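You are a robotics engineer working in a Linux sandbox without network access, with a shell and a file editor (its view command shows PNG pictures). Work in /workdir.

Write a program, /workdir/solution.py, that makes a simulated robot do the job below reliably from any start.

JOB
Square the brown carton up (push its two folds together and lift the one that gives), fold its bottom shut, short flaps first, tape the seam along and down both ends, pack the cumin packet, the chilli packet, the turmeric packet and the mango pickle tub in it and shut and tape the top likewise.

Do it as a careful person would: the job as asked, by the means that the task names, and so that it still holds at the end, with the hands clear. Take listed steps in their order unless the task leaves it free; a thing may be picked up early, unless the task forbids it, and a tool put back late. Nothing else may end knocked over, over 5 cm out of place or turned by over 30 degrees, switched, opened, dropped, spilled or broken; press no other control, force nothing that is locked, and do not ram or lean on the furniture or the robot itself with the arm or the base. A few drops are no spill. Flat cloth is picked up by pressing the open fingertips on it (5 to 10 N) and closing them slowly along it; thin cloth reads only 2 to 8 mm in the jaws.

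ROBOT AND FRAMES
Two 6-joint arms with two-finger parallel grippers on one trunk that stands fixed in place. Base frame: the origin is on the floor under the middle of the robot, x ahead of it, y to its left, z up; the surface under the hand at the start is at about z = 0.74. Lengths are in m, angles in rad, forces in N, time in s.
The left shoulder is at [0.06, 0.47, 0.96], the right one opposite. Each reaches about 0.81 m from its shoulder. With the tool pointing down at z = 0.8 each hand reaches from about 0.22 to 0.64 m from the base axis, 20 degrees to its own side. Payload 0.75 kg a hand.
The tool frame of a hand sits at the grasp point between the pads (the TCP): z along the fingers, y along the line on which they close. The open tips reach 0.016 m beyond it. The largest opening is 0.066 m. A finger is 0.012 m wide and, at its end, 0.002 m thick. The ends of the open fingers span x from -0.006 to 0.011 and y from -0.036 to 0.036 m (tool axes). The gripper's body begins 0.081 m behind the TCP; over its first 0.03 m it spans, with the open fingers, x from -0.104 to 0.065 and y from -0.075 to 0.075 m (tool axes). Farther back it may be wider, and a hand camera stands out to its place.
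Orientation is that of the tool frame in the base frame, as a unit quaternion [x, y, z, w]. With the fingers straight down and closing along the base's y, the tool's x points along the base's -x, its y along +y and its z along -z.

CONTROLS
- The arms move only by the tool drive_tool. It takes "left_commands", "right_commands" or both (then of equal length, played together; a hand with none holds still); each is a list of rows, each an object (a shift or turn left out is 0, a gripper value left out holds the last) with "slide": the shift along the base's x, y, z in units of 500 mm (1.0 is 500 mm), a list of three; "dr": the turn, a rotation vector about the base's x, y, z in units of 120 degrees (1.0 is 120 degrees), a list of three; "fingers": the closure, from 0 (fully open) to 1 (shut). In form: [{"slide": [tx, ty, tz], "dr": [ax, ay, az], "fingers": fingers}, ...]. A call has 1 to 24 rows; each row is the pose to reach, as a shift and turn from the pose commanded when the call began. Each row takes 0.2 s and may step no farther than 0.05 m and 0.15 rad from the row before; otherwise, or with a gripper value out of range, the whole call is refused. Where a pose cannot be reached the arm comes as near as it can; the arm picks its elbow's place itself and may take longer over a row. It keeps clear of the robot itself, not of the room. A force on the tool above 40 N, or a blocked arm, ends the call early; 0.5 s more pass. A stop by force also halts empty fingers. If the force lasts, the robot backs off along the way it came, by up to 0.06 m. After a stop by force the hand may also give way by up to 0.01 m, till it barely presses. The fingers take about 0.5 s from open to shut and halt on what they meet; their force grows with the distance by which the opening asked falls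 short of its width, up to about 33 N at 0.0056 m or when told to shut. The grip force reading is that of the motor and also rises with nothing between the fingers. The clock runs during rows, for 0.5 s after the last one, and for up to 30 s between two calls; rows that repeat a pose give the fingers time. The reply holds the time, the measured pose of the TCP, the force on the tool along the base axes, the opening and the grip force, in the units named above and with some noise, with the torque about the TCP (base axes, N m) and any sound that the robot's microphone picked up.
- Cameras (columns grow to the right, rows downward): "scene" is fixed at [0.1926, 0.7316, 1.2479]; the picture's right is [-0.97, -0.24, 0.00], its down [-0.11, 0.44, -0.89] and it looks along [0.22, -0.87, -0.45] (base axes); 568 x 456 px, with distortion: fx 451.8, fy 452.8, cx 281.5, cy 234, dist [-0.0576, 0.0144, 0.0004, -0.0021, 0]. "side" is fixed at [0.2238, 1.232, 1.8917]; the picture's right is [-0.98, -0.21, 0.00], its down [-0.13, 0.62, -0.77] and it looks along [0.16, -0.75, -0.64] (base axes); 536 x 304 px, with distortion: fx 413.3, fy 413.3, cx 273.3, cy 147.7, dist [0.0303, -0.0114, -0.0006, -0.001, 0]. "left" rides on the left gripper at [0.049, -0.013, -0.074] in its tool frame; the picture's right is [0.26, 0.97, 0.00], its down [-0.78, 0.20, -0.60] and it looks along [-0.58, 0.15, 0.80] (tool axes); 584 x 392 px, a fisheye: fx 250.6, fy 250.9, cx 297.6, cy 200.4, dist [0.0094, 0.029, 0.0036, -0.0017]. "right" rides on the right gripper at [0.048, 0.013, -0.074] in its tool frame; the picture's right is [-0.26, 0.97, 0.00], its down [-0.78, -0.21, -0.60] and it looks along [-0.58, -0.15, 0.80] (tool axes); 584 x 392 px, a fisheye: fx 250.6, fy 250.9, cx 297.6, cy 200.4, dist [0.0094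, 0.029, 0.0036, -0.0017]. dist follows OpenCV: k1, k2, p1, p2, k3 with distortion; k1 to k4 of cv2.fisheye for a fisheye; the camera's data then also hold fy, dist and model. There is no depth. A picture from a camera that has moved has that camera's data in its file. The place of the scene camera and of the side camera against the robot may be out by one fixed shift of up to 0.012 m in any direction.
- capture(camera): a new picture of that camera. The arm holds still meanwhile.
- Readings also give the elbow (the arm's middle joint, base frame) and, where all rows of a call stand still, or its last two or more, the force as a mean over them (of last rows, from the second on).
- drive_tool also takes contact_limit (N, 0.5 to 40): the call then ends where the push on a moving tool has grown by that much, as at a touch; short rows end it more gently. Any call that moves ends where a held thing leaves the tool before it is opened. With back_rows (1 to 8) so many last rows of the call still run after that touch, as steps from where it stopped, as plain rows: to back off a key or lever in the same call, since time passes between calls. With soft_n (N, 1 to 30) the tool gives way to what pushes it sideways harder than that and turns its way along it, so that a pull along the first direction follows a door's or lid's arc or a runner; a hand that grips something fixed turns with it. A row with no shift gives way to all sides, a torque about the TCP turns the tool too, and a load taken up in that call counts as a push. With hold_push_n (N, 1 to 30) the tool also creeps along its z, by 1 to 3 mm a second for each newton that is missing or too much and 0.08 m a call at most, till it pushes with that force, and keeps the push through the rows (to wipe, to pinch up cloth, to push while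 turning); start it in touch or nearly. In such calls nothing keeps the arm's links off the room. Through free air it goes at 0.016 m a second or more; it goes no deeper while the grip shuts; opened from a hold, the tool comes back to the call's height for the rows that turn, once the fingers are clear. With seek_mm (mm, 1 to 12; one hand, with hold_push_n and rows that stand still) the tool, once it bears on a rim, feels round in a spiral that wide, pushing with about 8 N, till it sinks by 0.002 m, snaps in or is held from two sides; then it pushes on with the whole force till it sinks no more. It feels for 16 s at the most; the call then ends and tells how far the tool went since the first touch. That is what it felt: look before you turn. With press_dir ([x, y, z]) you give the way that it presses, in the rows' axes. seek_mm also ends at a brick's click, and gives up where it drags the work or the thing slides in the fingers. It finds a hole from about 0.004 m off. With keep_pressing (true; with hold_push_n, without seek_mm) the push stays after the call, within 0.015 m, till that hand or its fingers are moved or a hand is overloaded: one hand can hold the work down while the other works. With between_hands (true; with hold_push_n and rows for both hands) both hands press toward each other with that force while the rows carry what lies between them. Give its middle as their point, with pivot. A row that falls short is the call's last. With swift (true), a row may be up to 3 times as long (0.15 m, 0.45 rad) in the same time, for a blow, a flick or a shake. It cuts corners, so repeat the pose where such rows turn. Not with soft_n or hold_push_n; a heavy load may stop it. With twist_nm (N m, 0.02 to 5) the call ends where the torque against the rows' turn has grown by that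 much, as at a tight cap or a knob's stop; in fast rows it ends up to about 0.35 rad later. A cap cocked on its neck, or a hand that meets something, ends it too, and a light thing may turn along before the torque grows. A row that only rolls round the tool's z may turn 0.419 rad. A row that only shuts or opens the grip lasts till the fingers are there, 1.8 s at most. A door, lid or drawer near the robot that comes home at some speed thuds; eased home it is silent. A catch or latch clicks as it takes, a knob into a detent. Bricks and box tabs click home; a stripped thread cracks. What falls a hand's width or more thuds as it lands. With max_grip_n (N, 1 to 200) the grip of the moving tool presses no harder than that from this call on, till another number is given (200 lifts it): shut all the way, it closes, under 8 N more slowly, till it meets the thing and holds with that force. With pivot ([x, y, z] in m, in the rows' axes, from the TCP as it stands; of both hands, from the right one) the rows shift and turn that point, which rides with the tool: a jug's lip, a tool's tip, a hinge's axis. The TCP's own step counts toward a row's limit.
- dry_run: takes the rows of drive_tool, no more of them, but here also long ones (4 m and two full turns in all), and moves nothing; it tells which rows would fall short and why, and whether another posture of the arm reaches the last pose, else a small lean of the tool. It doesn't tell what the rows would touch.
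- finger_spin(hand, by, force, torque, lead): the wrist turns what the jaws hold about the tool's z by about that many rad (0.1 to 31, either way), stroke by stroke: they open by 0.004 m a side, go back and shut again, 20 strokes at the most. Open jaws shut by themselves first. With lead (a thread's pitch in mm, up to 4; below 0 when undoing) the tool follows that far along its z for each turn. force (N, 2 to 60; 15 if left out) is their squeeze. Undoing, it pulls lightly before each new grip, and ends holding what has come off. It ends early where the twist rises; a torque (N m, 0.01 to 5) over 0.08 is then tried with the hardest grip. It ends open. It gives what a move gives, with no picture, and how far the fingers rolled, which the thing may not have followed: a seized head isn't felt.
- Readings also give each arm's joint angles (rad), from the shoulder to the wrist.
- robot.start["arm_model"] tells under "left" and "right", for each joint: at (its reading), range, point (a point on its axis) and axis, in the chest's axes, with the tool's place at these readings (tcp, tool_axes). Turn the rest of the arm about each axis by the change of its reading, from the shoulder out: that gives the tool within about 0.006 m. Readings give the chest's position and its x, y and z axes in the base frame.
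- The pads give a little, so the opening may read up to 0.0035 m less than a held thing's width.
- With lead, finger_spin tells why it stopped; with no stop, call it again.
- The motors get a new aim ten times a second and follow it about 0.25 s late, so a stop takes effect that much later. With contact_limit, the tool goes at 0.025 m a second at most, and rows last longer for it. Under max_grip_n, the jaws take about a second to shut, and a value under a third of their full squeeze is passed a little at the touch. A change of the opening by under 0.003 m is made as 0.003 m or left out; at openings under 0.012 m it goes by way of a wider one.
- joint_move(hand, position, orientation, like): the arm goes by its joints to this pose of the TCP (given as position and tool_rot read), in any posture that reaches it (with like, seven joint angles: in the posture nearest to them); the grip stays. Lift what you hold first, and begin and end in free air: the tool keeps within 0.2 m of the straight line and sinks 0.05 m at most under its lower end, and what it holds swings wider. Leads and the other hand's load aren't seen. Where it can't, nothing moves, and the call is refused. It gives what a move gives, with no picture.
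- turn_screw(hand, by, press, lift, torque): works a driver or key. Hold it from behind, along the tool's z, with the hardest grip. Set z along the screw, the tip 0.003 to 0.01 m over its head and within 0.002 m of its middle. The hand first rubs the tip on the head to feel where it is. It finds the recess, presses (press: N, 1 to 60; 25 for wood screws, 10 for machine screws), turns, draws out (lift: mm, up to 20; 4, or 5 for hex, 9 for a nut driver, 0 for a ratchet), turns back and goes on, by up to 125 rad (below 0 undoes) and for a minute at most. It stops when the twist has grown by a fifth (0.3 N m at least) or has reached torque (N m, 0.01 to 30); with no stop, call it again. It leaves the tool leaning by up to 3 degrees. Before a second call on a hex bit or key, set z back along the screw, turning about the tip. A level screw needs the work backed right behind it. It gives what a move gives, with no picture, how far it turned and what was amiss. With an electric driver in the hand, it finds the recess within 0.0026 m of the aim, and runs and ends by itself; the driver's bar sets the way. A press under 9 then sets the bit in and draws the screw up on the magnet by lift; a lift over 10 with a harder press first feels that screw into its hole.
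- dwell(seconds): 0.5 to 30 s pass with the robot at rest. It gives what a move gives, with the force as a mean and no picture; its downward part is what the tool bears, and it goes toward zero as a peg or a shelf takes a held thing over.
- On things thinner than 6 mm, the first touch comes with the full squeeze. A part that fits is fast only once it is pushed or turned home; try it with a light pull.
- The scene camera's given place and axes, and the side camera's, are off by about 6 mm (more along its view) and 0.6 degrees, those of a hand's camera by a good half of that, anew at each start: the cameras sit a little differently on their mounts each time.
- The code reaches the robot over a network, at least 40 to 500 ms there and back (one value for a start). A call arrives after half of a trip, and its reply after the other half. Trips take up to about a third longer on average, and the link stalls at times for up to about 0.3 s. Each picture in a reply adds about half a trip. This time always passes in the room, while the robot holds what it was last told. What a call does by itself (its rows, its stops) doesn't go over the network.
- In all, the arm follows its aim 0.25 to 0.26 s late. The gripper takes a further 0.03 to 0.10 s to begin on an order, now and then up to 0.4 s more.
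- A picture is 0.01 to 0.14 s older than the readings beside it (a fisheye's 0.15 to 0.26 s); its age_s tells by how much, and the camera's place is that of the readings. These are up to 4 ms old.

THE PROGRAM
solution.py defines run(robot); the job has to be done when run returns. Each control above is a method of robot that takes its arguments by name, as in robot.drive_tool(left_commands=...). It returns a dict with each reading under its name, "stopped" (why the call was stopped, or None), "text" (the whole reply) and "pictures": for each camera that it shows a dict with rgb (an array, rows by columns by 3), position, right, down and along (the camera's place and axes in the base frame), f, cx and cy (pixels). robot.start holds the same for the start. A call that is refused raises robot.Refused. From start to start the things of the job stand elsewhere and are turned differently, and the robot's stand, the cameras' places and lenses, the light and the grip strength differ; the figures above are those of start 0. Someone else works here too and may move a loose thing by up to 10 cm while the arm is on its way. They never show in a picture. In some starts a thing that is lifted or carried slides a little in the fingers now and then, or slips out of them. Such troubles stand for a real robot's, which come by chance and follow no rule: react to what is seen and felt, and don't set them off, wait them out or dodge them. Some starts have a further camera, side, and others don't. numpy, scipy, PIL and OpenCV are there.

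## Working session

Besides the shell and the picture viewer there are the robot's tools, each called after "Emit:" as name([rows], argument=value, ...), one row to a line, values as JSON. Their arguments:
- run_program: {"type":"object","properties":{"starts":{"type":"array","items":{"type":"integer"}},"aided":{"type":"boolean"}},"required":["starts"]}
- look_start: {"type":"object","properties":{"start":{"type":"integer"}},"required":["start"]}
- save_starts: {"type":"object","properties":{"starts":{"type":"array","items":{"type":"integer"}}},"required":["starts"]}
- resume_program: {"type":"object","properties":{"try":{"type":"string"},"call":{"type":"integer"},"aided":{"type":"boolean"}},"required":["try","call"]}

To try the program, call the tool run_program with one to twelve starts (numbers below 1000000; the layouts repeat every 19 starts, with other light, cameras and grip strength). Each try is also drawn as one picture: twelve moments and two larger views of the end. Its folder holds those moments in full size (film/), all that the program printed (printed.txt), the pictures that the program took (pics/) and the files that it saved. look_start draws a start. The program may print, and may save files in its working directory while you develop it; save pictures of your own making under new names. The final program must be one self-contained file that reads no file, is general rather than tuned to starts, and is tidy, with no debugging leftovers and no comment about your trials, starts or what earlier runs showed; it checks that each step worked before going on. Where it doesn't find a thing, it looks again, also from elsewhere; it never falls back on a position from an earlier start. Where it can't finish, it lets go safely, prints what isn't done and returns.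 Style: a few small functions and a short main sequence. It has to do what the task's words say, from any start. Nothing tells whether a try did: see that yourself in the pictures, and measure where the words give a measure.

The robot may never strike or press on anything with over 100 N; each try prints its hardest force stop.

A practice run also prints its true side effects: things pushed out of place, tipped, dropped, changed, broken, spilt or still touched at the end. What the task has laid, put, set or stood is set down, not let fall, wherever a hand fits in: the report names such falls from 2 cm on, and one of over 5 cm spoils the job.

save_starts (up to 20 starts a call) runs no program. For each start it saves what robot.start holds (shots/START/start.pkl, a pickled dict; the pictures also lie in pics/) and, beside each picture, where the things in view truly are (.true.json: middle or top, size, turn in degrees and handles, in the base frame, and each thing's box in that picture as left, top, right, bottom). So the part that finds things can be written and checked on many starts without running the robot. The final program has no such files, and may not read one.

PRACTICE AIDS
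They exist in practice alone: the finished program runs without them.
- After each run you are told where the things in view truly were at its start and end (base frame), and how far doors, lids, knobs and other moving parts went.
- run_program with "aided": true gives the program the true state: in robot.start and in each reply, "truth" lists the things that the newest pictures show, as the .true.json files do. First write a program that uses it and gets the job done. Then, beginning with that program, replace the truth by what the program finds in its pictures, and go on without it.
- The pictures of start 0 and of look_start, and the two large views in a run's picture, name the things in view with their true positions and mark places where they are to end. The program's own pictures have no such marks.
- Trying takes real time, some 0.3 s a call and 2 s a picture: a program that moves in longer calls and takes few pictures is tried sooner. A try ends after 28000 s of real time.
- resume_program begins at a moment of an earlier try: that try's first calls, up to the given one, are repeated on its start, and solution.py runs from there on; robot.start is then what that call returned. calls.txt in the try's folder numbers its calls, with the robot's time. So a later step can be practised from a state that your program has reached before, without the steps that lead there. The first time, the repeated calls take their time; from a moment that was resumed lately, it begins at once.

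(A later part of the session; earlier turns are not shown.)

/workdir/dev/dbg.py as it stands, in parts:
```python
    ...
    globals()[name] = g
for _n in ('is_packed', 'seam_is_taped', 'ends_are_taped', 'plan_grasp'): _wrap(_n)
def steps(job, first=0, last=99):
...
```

```bash
cd /workdir && sed -i "s/'ends_are_taped', 'plan_grasp')/'ends_are_taped')/" dev/dbg.py && cat src/10_motion.py
```

```text
from copy import copy
from functools import partial
from itertools import product

import cv2
import numpy as np
from scipy.linalg import block_diag
from scipy.spatial import cKDTree
from scipy.spatial.transform import Rotation

HANDS = ('left', 'right')
TABLE = 0.74
X, Y, Z = np.eye(3)


class Failed(Exception):
    """A step that could not be done."""


class Stopped(Failed):
    """A move that ended early: it was blocked, or the hand lost what it held."""


# ---------------------------------------------------------------- geometry

def unit(v):
    v = np.asarray(v, float)
    return v / np.linalg.norm(v, axis=-1, keepdims=True)


def turn(axis, degrees):
    return Rotation.from_rotvec(np.radians(degrees) * np.asarray(axis, float)).as_matrix()


def rotmat(v):
    return Rotation.from_rotvec(v).as_matrix()


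def rotvec(R):
    return Rotation.from_matrix(R).as_rotvec()


def frame(z, y):
    """Tool axes with the fingers along z, closing along y."""
    z = unit(z)
    y = unit(y - z * np.dot(y, z))
    return np.column_stack([np.cross(y, z), y, z])


def wrap(angle):
    return (angle + np.pi) % (2 * np.pi) - np.pi


# ---------------------------------------------------------------- arm model

SIDE = {'left': -1.0, 'right': 1.0}
UPPER, UPPER_BEND, FOREARM, HAND = 0.30585, 0.19595, 0.3, 0.1997
JOINT_LOW = np.array([-3.05, -1.81, 0.22, -3.05, -1.83, -3.05])
JOINT_HIGH = np.array([3.05, 1.22, 3.10, 3.05, 2.19, 3.05])
JOINT_STEP = np.array([0.08, 0.09, 0.1, 0.14, 0.13, 0.14])
JOINT_PLAY = np.array([0.0044, 0.012, 0.009, 0.003, 0.003, 0.005])
JOINT_SAG = np.array([0.0, 0.044, 0.023, 0.066, 0.054, 0.017])
JOINT_STIFFNESS = np.array([68.0, 220.0, 260.0, 120.0, 150.0, 40.0])

# The errors to be found for each hand: its camera's shift and turn on the mount, and the offsets of the joints.
BIAS = {'left': slice(0, 12), 'right': slice(12, 24)}
BIAS_SPREAD = np.repeat([0.003, 0.005, 0.02, 0.045] * 2, 3)


def shoulder(hand):
    return np.array([0.06, -0.47 * SIDE[hand], 0.96])


def about_z(a):
    c, s = np.cos(a), np.sin(a)
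    return np.array([[c, -s, 0], [s, c, 0], [0, 0, 1.0]])


def about_y(a):
    c, s = np.cos(a), np.sin(a)
    return np.array([[c, 0, s], [0, 1.0, 0], [-s, 0, c]])


def chain(hand, q):
    """Tool pose, and the axis and a point of each joint."""
    s, base = SIDE[hand], shoulder(hand)
    waist = about_z(s * q[0])
    elbow = base + UPPER * (waist @ about_y(q[1] + UPPER_BEND))[:, 2]
    forearm = waist @ about_y(q[1] + q[2])
    wrist = elbow + FOREARM * forearm[:, 2]
    rolled = forearm @ about_z(s * q[3])
    R = rolled @ about_y(q[4]) @ about_z(s * q[5])
    axes = np.array([s * Z, waist[:, 1], waist[:, 1], s * forearm[:, 2], rolled[:, 1], s * R[:, 2]])
    return wrist + HAND * R[:, 2], R, axes, np.array([base, base, elbow, wrist, wrist, wrist])


def joints_for(hand, p, R, like=None):
    """Joint angles for a tool pose (nearest to like), or None if it is too far."""
    s, w = SIDE[hand], p - HAND * R[:, 2] - shoulder(hand)
    heading, out = np.arctan2(w[1], w[0]), np.hypot(w[0], w[1])
    cosine = (w @ w - UPPER ** 2 - FOREARM ** 2) / (2 * UPPER * FOREARM)
    if abs(cosine) > 1:
        return None
    bend = np.arccos(cosine)
    lean = np.arctan2(out, w[2]) - np.arctan2(FOREARM * np.sin(bend), UPPER + FOREARM * cosine)
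    M = (about_z(heading) @ about_y(lean + bend)).T @ R
    roll, spin = np.arctan2(M[1, 2], M[0, 2]), np.arctan2(M[2, 1], -M[2, 0])
    pitch = np.arccos(np.clip(M[2, 2], -1, 1))
    arm = [s * heading, lean - UPPER_BEND, bend + UPPER_BEND]
    q = np.array(arm + [s * roll, pitch, s * spin])
    like = np.array(arm + [0, 0.3, 0]) if like is None else like
    return min((q, other_wrist(q)), key=lambda q: np.abs(q - like).sum())


def in_reach(hand, p, R):
    """The pose, drawn level toward the shoulder as far as the arm needs."""
    w = p - HAND * R[:, 2] - shoulder(hand)
    return p - unit(w * [1, 1, 0]) * max(0, np.hypot(*w[:2]) - np.sqrt(0.585 ** 2 - w[2] ** 2)), R


def other_wrist(q):
    return np.array([*q[:3], wrap(q[3] + np.pi), -q[4], wrap(q[5] + np.pi)])


def joint_margin(q):
    return -1.0 if q is None else np.minimum(q - JOINT_LOW, JOINT_HIGH - q).min()


def straightened(hand, a, b, count):
    """Postures from a to b in which the wrist's joints turn evenly and the tool keeps to a straight line."""
    path = np.linspace(a, b, count + 1)[1:]
    for q, wanted in zip(path, np.linspace(chain(hand, a)[0], chain(hand, b)[0], count + 1)[1:]):
        for _ in range(6):
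            p, _, axes, points = chain(hand, q)
            J = np.cross(axes[:3], p - points[:3])
            q[:3] += np.linalg.solve(J @ J.T + 0.002 * np.eye(3), J @ (wanted - p))
            q[:] = np.clip(q, JOINT_LOW + [0, 0, 0.2, 0, 0, 0], JOINT_HIGH)
    return path


def sag(hand, q):
    """How far the joints give under the hand's weight."""
    _, R, axes, points = chain(hand, q)
    weight_at = points[3] + 0.1 * R[:, 2] - 0.012 * R[:, 0]
    return JOINT_SAG * np.einsum('ij,ij->i', np.cross(weight_at - points, -Z), axes)


def give(hand, q, push, at):
    """How far the joints give when a point of the tool pushes with this force."""
    p, R, axes, points = chain(hand, q)
    return np.einsum('ij,ij->i', np.cross(p + R @ at - points, push), axes) / JOINT_STIFFNESS


class Arm:
    """Turns wanted tool poses into commands that allow for the joints' play and sag."""

    def __init__(self, hand, reply):
        self.hand, self.offset, self.shut = hand, np.zeros(6), False
        self.read(reply)
        self.play = np.zeros(6)
        self.carry()
        self.rest()

    def carry(self, weight=0.0, centre=0 * Z, tip=0 * Z):
        """Notes the weight in the hand, where it acts and with which point it pushes (tool axes)."""
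        self.weight, self.centre, self.tip = weight, centre, tip

    def droop(self, q):
        return sag(self.hand, q) - give(self.hand, q, self.weight * Z, self.centre)

    def read(self, reply):
        get = lambda key: np.array(reply[f'{self.hand}_{key}'], float)
        self.joints = np.delete(get('joint angles'), 2)
        self.p, self.R = chain(self.hand, self.joints + self.offset)[:2]
        self.force, self.opening = get('force'), float(get('opening'))

    def correct(self, offset):
        """Takes new errors of the joints' readings; the arm stays where it is."""
        self.q, self.offset = self.q + offset - self.offset, offset
        self.p, self.R = chain(self.hand, self.joints + offset)[:2]
        self.aim = (*self.pose_at(self.q)[:2], self.aim[2])

    def rest(self):
        """Takes the pose that is read as the wanted one."""
        self.shift, self.twist = np.zeros(3), np.eye(3)
        self.aim, self.q = (self.p, self.R, np.zeros(3)), self.joints + self.offset
        self.sent = chain(self.hand, self.joints - self.droop(self.q))[:2]

    def solve(self, p, R, like):
        q = joints_for(self.hand, p + self.shift, self.twist @ R, like)
        if q is None:
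            raise Failed(f'the {self.hand} hand cannot reach {np.round(p, 3)}')
        return q

    def rows_to(self, p, R):
        """How many rows the joints need for a short step."""
        return int(np.clip(np.ceil((np.abs(self.solve(p, R, self.q) - self.q) / JOINT_STEP).max() / 1.5), 1, 8))

    def command(self, p, R, push):
        self.aim, q = (p, R, push), self.solve(p, R, self.q)
        self.play = np.clip(self.play + 5 * (q - self.q), -JOINT_PLAY, JOINT_PLAY)
        self.q = q
        return chain(self.hand, q - self.offset + self.play - self.droop(q) + give(self.hand, q, push, self.tip))[:2]

    def posture(self, p, R, bend):
        """Joint angles for a pose, the wrist bent to the side that bend's sign gives."""
        q = self.solve(p, R, self.q)
        return other_wrist(q) if q[4] * bend < 0 else q

    def pose_at(self, q):
        p, R = chain(self.hand, q)[:2]
        return p - self.shift, self.twist.T @ R, np.zeros(3)

    def learn(self):
        """Takes what a move through free air fell short into the next commands."""
        if np.linalg.norm(self.aim[0] - self.p) > 0.022:
            raise Stopped(f'something was in the way of the {self.hand} hand')
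        self.shift = np.clip(self.shift + self.aim[0] - self.p, -0.03, 0.03)
        self.twist = rotmat(np.clip(rotvec(self.aim[1] @ self.R.T @ self.twist), -0.12, 0.12))
        q = joints_for(self.hand, self.aim[0] + self.shift, self.twist @ self.aim[1], self.q)
        self.q = self.q if q is None else q


class Rig:
    """Both arms and the cameras."""

    def __init__(self, robot):
        self.robot, self.reply, self.heard = robot, robot.start, ''
        self.arm = {hand: Arm(hand, robot.start) for hand in HANDS}
        self.whites = {hand: [] for hand in HANDS}
        self.bias, self.certainty = np.zeros(len(BIAS_SPREAD)), np.diag(BIAS_SPREAD ** -2.0)

    def calibrate(self, bias, certainty):
        self.bias, self.certainty = bias, certainty
        for hand, arm in self.arm.items():
            arm.correct(bias[BIAS[hand]][6:])

    def take(self, reply):
        self.reply = reply
        for arm in self.arm.values():
            arm.read(reply)

    def send(self, poses, fingers, options):
        rows = {}
        for hand, path in poses.items():
            p0, R0 = self.arm[hand].sent
            rows[f'{hand}_commands'] = [dict(slide=((p - p0) / 0.5).tolist(), dr=(rotvec(R @ R0.T) / np.radians(120)).tolist())
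                                        for p, R in path]
            if hand in fingers:
                closures = np.atleast_1d(fingers[hand])
                self.arm[hand].shut = closures[-1] == 1
                for row, closure in zip(rows[f'{hand}_commands'], np.linspace(closures[0], closures[-1], len(path))):
                    row['fingers'] = float(closure)
        self.take(self.robot.drive_tool(**rows, **options))
        self.heard += self.reply['text'].partition('heard:')[2].split('\n')[0]
        for hand, path in poses.items():
            self.arm[hand].sent = path[-1]

    def follow(self, paths, fingers={}, free=True, **options):
        """Plays equally long lists of close poses; free tells that they end in free air."""
        poses = {hand: [] for hand in paths}
        for k in range(len(next(iter(paths.values())))):
            count = max(self.arm[hand].rows_to(*path[k][:2]) for hand, path in paths.items())
            for hand, path in paths.items():
                poses[hand] += [self.arm[hand].command(*pose) for pose in between(self.arm[hand].aim, path[k], count)]
        poses = subdivide(poses, {hand: self.arm[hand].sent for hand in poses})
        for k in range(0, len(next(iter(poses.values()))), 24):
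            self.send({hand: path[k:k + 24] for hand, path in poses.items()}, fingers, options)
            if self.reply['stopped']:
                for hand in poses:
                    self.arm[hand].rest()
                raise Stopped(self.reply['stopped'])
        for hand in paths if free else ():
            self.arm[hand].learn()

    def move(self, left=None, right=None, fingers={}, step=0.035, spin=0.11, **options):
        """Straight moves through poses (position, axes[, push]); None keeps the last; two hands go in step."""
        ways = {hand: way for hand, way in zip(HANDS, (left, right)) if way}
        last = {hand: self.arm[hand].aim for hand in ways}
        paths = {hand: [] for hand in ways}
        for k in range(max(map(len, ways.values()))):
            goal = {hand: [old if new is None else np.asarray(new, float)
                           for old, new in zip(last[hand], (*way[min(k, len(way) - 1)], np.zeros(3)))]
                    for hand, way in ways.items()}
            count = max(steps_between(last[hand], goal[hand], step, spin) for hand in ways)
            for hand in ways:
                paths[hand] += between(last[hand], goal[hand], count)
            last = goal
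        self.follow(paths, fingers, **options)

    def travel(self, left=None, right=None, fingers={}, **options):
        """Like move, but the wrist's joints turn evenly: for changes of posture in free air."""
        ways = {hand: way for hand, way in zip(HANDS, (left, right)) if way}
        last = {hand: self.arm[hand].q for hand in ways}
        paths = {hand: [] for hand in ways}
        for k in range(max(map(len, ways.values()))):
            goal = {hand: self.arm[hand].posture(*way[min(k, len(way) - 1)][:2], last[hand][4]) for hand, way in ways.items()}
            count = max(1, *(int(np.ceil((np.abs(goal[hand] - last[hand]) / JOINT_STEP).max())) for hand in ways))
            for hand in ways:
                paths[hand] += [self.arm[hand].pose_at(q) for q in straightened(hand, last[hand], goal[hand], count)]
            last = goal
        self.follow(paths, fingers, **options)

    def go(self, hand, *way, fingers=None, **options):
        self.move(**{hand: way or [(None, None)]}, fingers={} if fingers is None else {hand: fingers}, **options)

    def look(self, hand):
        return Camera(self.robot.capture(camera=hand)['pictures'][hand], hand, self.arm[hand].joints, self.bias, self.whites[hand])


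def steps_between(a, b, step, spin):
    far = max(np.linalg.norm(b[0] - a[0]) / step, np.linalg.norm(rotvec(b[1] @ a[1].T)) / spin,
              *(np.linalg.norm(new - old) / 5 for old, new in zip(a[2:], b[2:])))
    return max(1, int(np.ceil(far - 1e-6)))


def between(a, b, count):
    v = rotvec(b[1] @ a[1].T)
    return [(a[0] + (b[0] - a[0]) * t, rotmat(v * t) @ a[1], *(old + (new - old) * t for old, new in zip(a[2:], b[2:])))
            for t in np.arange(1, count + 1) / count]


def subdivide(paths, last):
    """Splits the rows that are longer than the controller takes."""
    out = {hand: [] for hand in paths}
    for k in range(len(next(iter(paths.values())))):
        count = max(steps_between(last[hand], path[k], 0.049, 0.147) for hand, path in paths.items())
        for hand, path in paths.items():
            out[hand] += between(last[hand], path[k], count)
        last = {hand: path[k] for hand, path in paths.items()}
    return out


def leaning(toward, degrees):
    """Tool axes with the fingers pointing down and so many degrees toward a level direction, the hand camera behind."""
    side = np.cross(Z, toward)
    return turn(side, -degrees) @ frame(-Z, side)


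def tip_at(point, R):
    """The pose with the middle of the fingertips at a point."""
    return np.asarray(point) - R @ [0.0025, 0, 0.016], R


def touching(point, R, normal, opening=0.0):
    """The pose in which the fingertips just touch a plane at a point."""
    return tip_at(point + normal * (np.abs(normal @ R[:, :2]) @ [0.0075, opening / 2 + 0.003]), R)


def both(pose, *steps):
    """The ways of the two hands through pose(hand, *step)."""
    return [[pose(hand, *step) for step in steps] for hand in HANDS]


def park(rig, *hands):
    rig.travel(**{hand: [([0.30, -SIDE[hand] * 0.30, 1.04], leaning(X, 0))] for hand in hands}, fingers={hand: 0 for hand in hands})


def draw_back(rig, hand, height):
    """Draws a hand back along its fingers and lifts it to a height at least."""
    arm = rig.arm[hand]
    back = arm.p - arm.R[:, 2] * 0.04
    rig.go(hand, (back, arm.R), in_reach(hand, np.maximum(back, [-1, -1, height]), arm.R), free=False, step=0.02)


def withdraw(rig):
    """Opens both hands where they are and takes them clear."""
    rig.move([(rig.arm['left'].p, None)], [(rig.arm['right'].p, None)], dict(left=0, right=0), free=False, max_grip_n=200)
    for hand in HANDS:
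        rig.arm[hand].carry()
        draw_back(rig, hand, 1.02)
        rig.arm[hand].rest()
```

```bash
cd /workdir && cat src/20_camera.py src/30_things.py
```

```text
# ---------------------------------------------------------------- pictures

class Camera:
    """A picture of a hand's fisheye camera; tint holds how much warmer and greener than the table each pixel is.

    whites collects the table's colour in all pictures of this camera."""

    def __init__(self, picture, hand, joints, bias, whites):
        self.hand, self.joints = hand, joints
        axes = Rotation.from_matrix(np.column_stack([picture[k] for k in ('right', 'down', 'along')])).as_matrix()
        p, R = chain(hand, joints)[:2]
        self.mount = R.T @ (picture['position'] - p), R.T @ axes
        self.p, self.R = self.pose(bias)
        self.f, self.centre = np.array([picture['f'], picture['fy']]), np.array([picture['cx'], picture['cy']])
        self.lens = [*picture['dist'][::-1], 1]
        smooth = cv2.GaussianBlur(picture['rgb'].astype(np.float32), (0, 0), 0.7)
        self.light, tint = smooth.max(2), np.log(smooth + 4) @ [[1, -1], [0, 2], [-1, -1]] - 0.14
        table = self.sample(np.dstack([tint, self.light]), grid((0.23, 0.68), (-0.2, 0.35), TABLE, 0.01)).reshape(-1, 3)
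        bare = table[(table[:, 2] > 50) & (np.abs(table[:, :2]) < [0.25, 0.15]).all(1), :2]
        if len(bare) > 100:
            whites.append(np.median(bare[bare[:, 0] < np.percentile(bare[:, 0], 20) + 0.08], 0))
        self.tint = tint - np.median(whites or [0], 0)

    def pose(self, bias):
        own = bias[BIAS[self.hand]]
        p, R = chain(self.hand, self.joints + own[6:])[:2]
        return p + R @ (self.mount[0] + own[:3]), R @ rotmat(own[3:6]) @ self.mount[1]

    def slack(self, bias):
        """How the camera shifts and turns with each of the errors."""
        p, R = self.pose(bias)
        poses = [self.pose(bias + step) for step in 1e-5 * np.eye(len(bias))]
        return np.array([[*(q - p), *rotvec(Q @ R.T)] for q, Q in poses]).T / 1e-5

    def project(self, points):
        local = (np.asarray(points, float) - self.p) @ self.R
        r = np.hypot(local[..., 0], local[..., 1]) + 1e-12
        angle = np.arctan2(r, local[..., 2])
        return local[..., :2] * (angle * np.polyval(self.lens, np.minimum(angle ** 2, 3)) / r)[..., None] * self.f + self.centre

    def sample(self, image, points):
        """What an image holds where a list or grid of points shows; zero beyond its border."""
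        pixels = self.project(points).astype(np.float32)
        values = cv2.remap(np.float32(image), pixels.reshape(-1, pixels.shape[-2], 2), None, cv2.INTER_LINEAR)
        return values.reshape(pixels.shape[:-1] + image.shape[2:])


def grid(x, y, z, step):
    return np.stack(np.broadcast_arrays(np.arange(*x, step), np.arange(*y, step)[:, None], z), -1)


class Outline:
    """The patches of one tint in a picture and their border; dark pixels, such as the fingers, tell nothing."""

    def __init__(self, camera, tint, convex=False):
        low, high = np.transpose(tint)
        likeness = np.minimum(np.minimum(camera.tint - low, high - camera.tint).min(2) / 0.15, (camera.light - 14) / 8)
        inside = cv2.medianBlur(np.uint8(likeness > 0), 3)
        for border in cv2.findContours(inside, cv2.RETR_EXTERNAL, cv2.CHAIN_APPROX_SIMPLE)[0]:
            cv2.fillPoly(inside, [cv2.convexHull(border) if convex else border], 1)
        self.camera, self.vote = camera, np.where(inside, 1, np.where(camera.light > 48, -1, 0))
        self.clear = cv2.erode(np.uint8(self.vote != 0), np.ones((7, 7), np.uint8), borderValue=0)
        rows, columns = np.nonzero(inside & self.clear > cv2.erode(inside, np.ones((3, 3), np.uint8)))
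        soft = cv2.GaussianBlur(np.clip(likeness, -1, 1), (0, 0), 1.2)
        slope = np.column_stack([cv2.Sobel(soft, cv2.CV_64F, *d)[rows, columns] / 8 for d in ((1, 0), (0, 1))])
        steep = np.linalg.norm(slope, axis=1)
        keep = steep > 0.1
        self.normals = -slope[keep] / steep[keep, None]
        beyond = np.clip(soft[rows, columns][keep] / steep[keep], -1.5, 1.5)
        self.points = np.column_stack([columns, rows])[keep] + self.normals * beyond[:, None]

    def match(self, pixels, normals, gate):
        """For each pixel the nearest border point that faces the same way, and whether it lies within the gate."""
        if not len(self.points):
            return pixels, np.zeros(len(pixels), bool)
        far, index = cKDTree(np.hstack([self.points, self.normals * gate * 2])).query(np.hstack([pixels, normals * gate * 2]))
        return self.points[index], far < gate


# ---------------------------------------------------------------- fitting shapes made of blocks

# How far a camera may be from its reckoned pose: in a view from afar, and where a thing is to be found against the hand itself.
WOBBLE = np.repeat([0.0012, 0.004], 3)
CLOSE = np.array([1e-5, 1e-5, 0.005, 4e-5, 4e-5, 4e-5])


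def block(centre, axes, size):
    """A block as a 3 x 4 array: its half edges and its centre."""
    return np.column_stack([np.asarray(axes) * np.asarray(size) / 2, centre])


def placed(blocks, p, R):
    return R @ blocks + np.outer(p, [0, 0, 0, 1])


def struck(blocks, origin, points):
    """Whether the rays from origin through the points meet a block."""
    inverse = np.linalg.inv(blocks[:, :, :3])
    start = np.einsum('bij,bj->bi', inverse, origin - blocks[:, :, 3])[:, None]
    way = (points - origin) @ inverse.transpose(0, 2, 1) + 1e-12
    near, far = (-np.sign(way) - start) / way, (np.sign(way) - start) / way
    return (np.maximum(near.max(2), 0) < far.min(2)).any(0)


def silhouette(blocks, origin):
    """Points of the blocks' outline as seen from origin: block, place on it, and outward direction."""
    index, spots, along = [], [], []
    for b, axis, one, other in product(range(len(blocks)), range(3), (-1, 1), (-1, 1)):
        count = int(np.linalg.norm(blocks[b, :, axis]) / 0.003)
        spots += [[*np.roll([t, one, other], axis), 1] for t in (np.arange(count) * 2 + 1) / max(count, 1) - 1]
        index, along = index + [b] * count, along + [blocks[b, :, axis]] * count
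    index, spots = np.array(index), np.array(spots)
    points = np.einsum('nij,nj->ni', blocks[index], spots)
    side = unit(np.cross(points - origin, along))
    free = [sum(struck(blocks, origin, points + side * s * d) for d in (0.0004, 0.004)) == 0 for s in (1, -1)]
    keep = free[0] != free[1]
    return index[keep], spots[keep], (side * np.where(free[0], 1, -1)[:, None])[keep]


def misfit(outline, blocks, changes, gate):
    """How far the blocks' outline lies from the picture's, and how that changes with the shape and the camera."""
    camera = outline.camera
    index, spots, side = silhouette(blocks, camera.p)
    points = np.einsum('nij,nj->ni', blocks[index], spots)
    pixels = camera.project(points)
    slope = (camera.project(points[:, None] + 1e-4 * np.eye(3)) - pixels[:, None]) / 1e-4
    along = np.einsum('ni,nij->nj', np.cross(side, points - camera.p), slope)
    normals = unit(along[:, ::-1] * [1, -1])
    normals *= np.sign(np.einsum('ni,nij,nj->n', side, slope, normals))[:, None]
    found, near = outline.match(pixels, normals, gate)
    pull = np.einsum('nij,nj->ni', slope, normals)
    by_shape = np.einsum('ni,knij,nj->nk', pull, changes[:, index], spots)
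    by_camera = -np.hstack([pull, np.cross(points - camera.p, pull)])
    in_view = near | (camera.sample(outline.clear, points) > 0.5)
    return ((found - pixels) * normals).sum(1)[near], by_shape[near], by_camera[near], in_view.sum()


def fit(rig, shape, guess, spread, outlines, wobble=WOBBLE, learn=False):
    """Fits shape(values) to outlines; gives the values and the share of the shape's outline that was found."""
    guess, spread = np.asarray(guess, float), np.asarray(spread, float)
    n, m = len(guess), len(guess) + len(rig.bias)
    start = np.concatenate([guess, rig.bias, np.zeros(6 * len(outlines))])
    prior = block_diag(np.diag(spread ** -2), rig.certainty, *[np.diag(wobble ** -2)] * len(outlines))
    x, slacks = start.copy(), [outline.camera.slack(rig.bias) * learn for outline in outlines]
    for gate in (24, 16, 11, 8, 6, 4, 3, 3):
        blocks = shape(x[:n])
        changes = np.array([(shape(x[:n] + step) - blocks) / step.sum() for step in np.diag(spread / 100)])
        rows, gaps, in_view = [], [], 0
        for k, outline in enumerate(outlines):
            (p, R), own = outline.camera.pose(x[n:m]), x[m:].reshape(-1, 6)[k]
            outline.camera.p, outline.camera.R = p + own[:3], rotmat(own[3:]) @ R
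            gap, by_shape, by_camera, count = misfit(outline, blocks, changes, gate)
            rows.append(np.hstack([by_shape, by_camera @ slacks[k], np.kron(np.eye(len(outlines))[k], by_camera)]))
            gaps, in_view = gaps + [gap], in_view + count
        J, gap, step = np.vstack(rows), np.concatenate(gaps), x * 0
        for _ in range(4):
            weighted = J.T / (max(gate / 2, 2) ** 2 + 9 * (gap - J @ step) ** 2)
            certainty = weighted @ J + prior
            step = np.linalg.solve(certainty, weighted @ gap + prior @ (start - x))
        x += step
    if learn:
        rig.calibrate(x[n:m], np.linalg.inv(np.linalg.inv(certainty)[n:m, n:m]))
    return x[:n], len(gap) / max(in_view, 20)


# ---------------------------------------------------------------- the things

LENGTH, WIDTH, HEIGHT, FLAP, CARD = 0.21, 0.15, 0.101, 0.076, 0.0035
PACKET = np.array([0.085, 0.048, 0.036])
TUB_RADIUS, TUB_HEIGHT = 0.026, 0.068

# Ranges of warmth and of greenness.
TINTS = {'carton': ((0.2, 1.5), (-0.2, 0.3)), 'tape gun': ((-2.0, -0.35), (-0.5, 0.25)), 'tape': ((0.75, 2.0), (-0.3, 0.5)),
         'cumin packet': ((-0.7, 0.3), (0.24, 2.0)), 'chilli packet': ((0.2, 2.5), (-2.5, -0.28)),
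         'turmeric packet': ((0.4, 3.0), (0.42, 2.0)), 'mango pickle tub': ((1.1, 3.0), (-0.4, 0.35))}


def slab(x, y, z):
    """An upright block between pairs of coordinates."""
    return block(np.mean([x, y, z], 1), np.eye(3), np.ptp([x, y, z], axis=1))


def disc(x, y, radius, z):
    size = 2 * radius * np.cos(np.pi / 12), 2 * radius * np.sin(np.pi / 12), np.ptp(z)
    return [block([x, y, np.mean(z)], turn(Z, angle), size) for angle in range(0, 180, 30)]


class Thing:
    """Something on the table: its tinted blocks, the heights at which they show its plan, and where it was last seen."""

    def __init__(self, name, parts, levels, turns=range(0, 180, 6)):
        self.name, self.parts, self.levels, self.turns = name, np.array(parts), levels, turns
        self.middle, self.yaw = np.array([0.45, 0.0, TABLE]), 0.0

    @property
    def axes(self):
        return turn(Z, self.yaw)

    def at(self, x=0.0, y=0.0, z=0.0):
        return self.middle + self.axes @ [x, y, z]

    def moved(self, middle, yaw):
        self.middle, self.yaw = np.append(middle[:2], TABLE), yaw

    def found(self, pose, outlines):
        self.moved(pose[:2], pose[2])

    def outline(self, camera):
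        return Outline(camera, TINTS[self.name], isinstance(self, (Packet, Tub)))

    def bulk(self):
        return block(self.middle + Z * self.size[2] / 2, self.axes, self.size)

    def plan(self):
        return self.parts

    def forms(self):
        """Takes on each form that the thing may have, the expected one first and last."""
        yield

    def fit(self, rig, outlines, pose, **options):
        """Refines a pose (x, y, yaw); gives it with the share of the outline that was found."""
        return fit(rig, lambda v: placed(self.parts, [*v[:2], TABLE], turn(Z, v[2])), pose, [0.02, 0.02, 8], outlines, **options)


class Packet(Thing):
    """A packet lying along x, held with the fingertips at a height. A grasp is how far ahead of the middle they go,
    the way they come from, and the hand's lean, roll and skew."""
    size, width, height = PACKET, PACKET[1], 0.022
    grasps = list(product([0.016], (0, 180), (18, 25, 32, 39), (-12, 0, 12), (-10, 0, 10)))

    def __init__(self, name):
        super().__init__(name, [block(Z * PACKET[2] / 2, np.eye(3), PACKET)], (0.004, 0.032))


class Tub(Thing):
    """The tub, known by its lid."""
    size, width, height = (0.047, 0.047, TUB_HEIGHT), 2 * TUB_RADIUS, 0.046
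    grasps = list(product([0.004], range(0, 360, 10), [25], [0], [0]))

    def __init__(self, name):
        super().__init__(name, disc(0, 0, TUB_RADIUS, (TUB_HEIGHT - 0.016, TUB_HEIGHT)), (0.06,), [0])


class Gun(Thing):
    """The tape gun lying on its side with its nose along x, known by its handle and the hub of its roll."""
    size = (0.307, 0.125, 0.058)

    def __init__(self):
        parts = [slab((-0.153, -0.022), (-0.028, -0.006), (0.012, 0.046)), *disc(0.036, 0.008, 0.037, (0.054, 0.056))]
        super().__init__('tape gun', parts, (0.045,), range(-180, 180, 6))


def carton_blocks(corner=90.0, upper=(0, 0, 0, 0), lower=(0, 0, 0, 0)):
    """Each wall with its two flaps, about the carton's middle, the seam along x; in the order -y, +x, +y, -x."""
    long, short = X * LENGTH, turn(Z, corner) @ X * WIDTH
    blocks = []
    for k, (edge, middle) in enumerate(((long, -short / 2), (short, long / 2), (-long, short / 2), (-short, -long / 2))):
        along, size = unit(edge), np.linalg.norm(edge)
        out = np.cross(along, Z)
        middle = middle + out * CARD / 2
        blocks.append(block(middle, np.column_stack([along, out, Z]), (size + CARD, CARD, HEIGHT)))
        for end, angle in ((Z, np.radians(upper[k])), (-Z, np.radians(lower[k]))):
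            way = end * np.cos(angle) - out * np.sin(angle)
            hinge = middle + end * (HEIGHT / 2 - 0.004 * (k % 2))
            blocks.append(block(hinge + way * FLAP / 2, np.column_stack([along, np.cross(along, way), way]), (size - 0.005, CARD, FLAP)))
    return np.array(blocks)


class LyingCarton(Thing):
    """The carton on a long wall, whose middle is its origin; the folds run along x and the corner opens from -y."""

    def __init__(self):
        super().__init__('carton', [], (), range(-60, 61, 4))
        self.moved([0.35, 0.1], 0)
        self.opened(2.0)

    def shape(self, corner):
        R = np.column_stack([-Y, Z, -X])
        return placed(carton_blocks(corner), Z * CARD + R @ turn(Z, corner) @ X * WIDTH / 2, R)

    def opened(self, corner):
        self.corner, self.parts, self.levels = corner, self.shape(corner), (0.005, WIDTH * np.sin(np.radians(corner)))

    def forms(self):
        for corner in (self.corner, 2, 88, 45, self.corner):
            self.opened(corner)
            yield

    def fit(self, rig, outlines, pose, **options):
        values, share = fit(rig, lambda v: placed(self.shape(v[3]), [*v[:2], TABLE], turn(Z, v[2])), [*pose, self.corner],
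                            [0.02, 0.02, 8, 1 + self.corner / 10], outlines, **options)
        self.opened(values[3])
        return values[:3], share


class Carton(Thing):
    """The standing carton with its seam along x; flaps holds how far the upper ones are bent."""

    def __init__(self, middle, yaw, upright):
        self.name, self.turns, self.upright, self.flaps, self.taped = 'carton', range(-45, 135, 4), upright, np.zeros(4), False
        self.rim = HEIGHT + (0.002 if upright else FLAP - 0.001)
        self.levels, self.size = (0.005, self.rim), (LENGTH + 2 * CARD, WIDTH + 2 * CARD, self.rim + FLAP)
        self.moved(middle, yaw)

    def moved(self, middle, yaw):
        """The seam's heading is kept between -45 and 135 degrees."""
        halves = int((yaw + 45) // 180)
        super().moved(middle, yaw - 180 * halves)
        self.flaps = np.roll(self.flaps, 2 * halves)

    def at(self, x=0.0, y=0.0, z=0.0):
        """A point, from the middle of the rim."""
        return super().at(x, y, z + self.rim)

    def flap(self, index, angle, radius, sideways=0.0):
        """A point on the outer face of an upper flap, and that face's normal."""
        out = turn(Z, self.yaw + 90 * (index - 1)) @ X
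        side = np.cross(Z, out)
        bend = turn(side, -angle)
        hinge = self.at(z=-0.004 * (index % 2)) + out * ((LENGTH if index % 2 else WIDTH) + CARD) / 2
        return hinge + bend @ (Z * radius + out * CARD / 2) + side * sideways, bend @ out

    def shape(self, values):
        x, y, yaw, corner, *flaps = values
        core = block(0 * Z, np.column_stack([X, turn(Z, corner) @ X, Z]), (LENGTH, WIDTH, HEIGHT - 0.01))
        blocks = np.array([core, *carton_blocks(corner, flaps, [90 * self.upright] * 4)])
        return placed(blocks, [x, y, TABLE + self.rim - HEIGHT / 2], turn(Z, yaw + 45 - corner / 2))

    def blocks(self):
        return self.shape([*self.middle[:2], self.yaw, 90, *self.flaps])

    def plan(self):
        return block(0 * Z, np.eye(3), self.size)[None]

    def forms(self):
        expected = self.flaps
        for folded in ((1, 1, 1, 1), (0, 1, 0, 1), (0, 0, 0, 0), (1, 1, 1, 1)):
            self.flaps = expected * folded
            yield

    def fit(self, rig, outlines, pose, **options):
        yaw = self.yaw + (pose[2] - self.yaw + 90) % 180 - 90
        return fit(rig, self.shape, [*pose[:2], yaw, 90, *self.flaps], [0.02, 0.02, 8, 4, 8, 8, 8, 8], outlines, **options)

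    def found(self, pose, outlines):
        """Also notes flaps that stand higher than they should."""
        super().found(pose, outlines)
        for k, expected in enumerate(self.flaps):
            self.flaps[k] = next((angle for angle in range(0, int(expected) - 20, 10) if self.stands_out(k, angle, outlines)), expected)

    def stands_out(self, index, angle, outlines):
        """Whether card is seen wherever a flap at this angle would stand out from the carton as it is expected."""
        spots = product((0.04, 0.05, 0.06, 0.068), np.linspace(-0.06, 0.06, 7))
        probes, normal = np.array([self.flap(index, angle, *spot)[0] for spot in spots]), self.flap(index, angle, 0)[1]
        blocks, votes = self.blocks(), []
        blocks[:, :, :3] *= 1 + 0.004 / np.linalg.norm(blocks[:, :, :3], axis=1, keepdims=True)
        for outline in outlines:
            origin = outline.camera.p
            free = ~struck(blocks, origin, probes) & (np.abs(unit(probes - origin) @ normal) > 0.2)
            votes += [vote for vote in outline.camera.sample(outline.vote, probes)[free] if vote]
        return len(votes) > 4 and np.mean(votes) > 0.8


# ---------------------------------------------------------------- finding things

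CELL = 0.004
VIEWS = (55, 55), (85, 62), (35, 50)
CALIBRATION_VIEWS = ((55, 55), (40, 50, 0.3, 35), (60, 50, 0.3, 100), (120, 50, 0.3, 100), (120, 40, 0.37, 35),
                     (120, 40, 0.37, -100), (60, 60, 0.37, -100), (60, 60, 0.37, -35))


def rough_pose(thing, outlines):
    """How well and where the thing's plan best matches a top view made of the pictures."""
    table = grid((0.14, 0.76), (-0.48, 0.48), TABLE, CELL)
    votes = np.array([o.camera.sample(o.vote, table + Z * z) for o in outlines for z in thing.levels])
    view = np.where(votes.min(0) < -0.5, -1, votes.max(0))
    span = int(np.abs(thing.plan()[:, :2]).sum(2).max() * 1.5 / CELL) + 6
    cells = grid(*[(-span * CELL, (span + 0.5) * CELL)] * 2, 0, CELL)
    plan = np.float32(struck(thing.plan(), Z * 100, cells.reshape(-1, 3))).reshape(cells.shape[:2])
    border = cv2.dilate(plan, np.ones((9, 9))) - cv2.dilate(plan, np.ones((3, 3)))
    pattern, best = plan / plan.sum() - border / border.sum(), (-np.inf,)
    for yaw in thing.turns:
        turned = cv2.warpAffine(pattern, cv2.getRotationMatrix2D((span, span), -yaw, 1), plan.shape)
        score = cv2.filter2D(view, -1, turned, borderType=cv2.BORDER_REPLICATE) / 2
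        best = max(best, (score.max(), *table.reshape(-1, 3)[score.argmax(), :2], yaw))
    return best[0], best[1:]


def recognise(rig, thing, cameras, enough=1.35, **options):
    """Takes the thing's pose from the pictures; tells whether it was found in them."""
    outlines = [thing.outline(camera) for camera in cameras]
    for _ in thing.forms():
        score, pose = rough_pose(thing, outlines)
        pose, share = thing.fit(rig, outlines, pose, **options)
        if min(score, share) > enough / 3 and score + share > enough:
            thing.found(pose, outlines)
            return True
    return False


def viewpoint(hand, target, heading, elevation, distance=0.4, spin=0, aside=14):
    """A pose from which the hand's camera sees the target, so many degrees aside from the fingers' way."""
    R = leaning(turn(Z, SIDE[hand] * heading) @ X, 90 - aside - elevation)
    sight = R @ turn(Y, -aside) @ Z
    R = turn(sight, SIDE[hand] * spin) @ R
    return in_reach(hand, target - sight * distance - R @ [0.049, 0, -0.074], R)


def survey(rig, target, *view):
    rig.travel(*both(viewpoint, (target, *view)), fingers=dict(left=0, right=0))
    return [rig.look(hand) for hand in HANDS]


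def search(rig, *things, **options):
    """Looks for things, from other places while one is missing; gives those that were not found."""
    for view in VIEWS:
        if things:
            cameras = survey(rig, np.mean([thing.middle + Z * max(thing.levels) * 0.7 for thing in things], 0), *view)
            things = [thing for thing in things if not recognise(rig, thing, cameras, **options)]
    return things


def locate(rig, *things, **options):
    for thing in search(rig, *things, **options):
        raise Failed(f'the {thing.name} was not found')


def calibrate(rig, flat):
    """Finds the errors of the joints' readings and of the cameras from many views of the flat carton."""
    for _ in range(2):
        locate(rig, flat, wobble=WOBBLE * 8)
        target = flat.at(0, -WIDTH / 2)
        outlines = [flat.outline(camera) for view in CALIBRATION_VIEWS for camera in survey(rig, target, *view)]
        pose, share = flat.fit(rig, outlines, [*flat.middle[:2], flat.yaw], learn=True)
        if share > 0.7:
            return flat.moved(pose[:2], pose[2])
        rig.calibrate(BIAS_SPREAD * 0, np.diag(BIAS_SPREAD ** -2))
    raise Failed('the cameras could not be calibrated')
```

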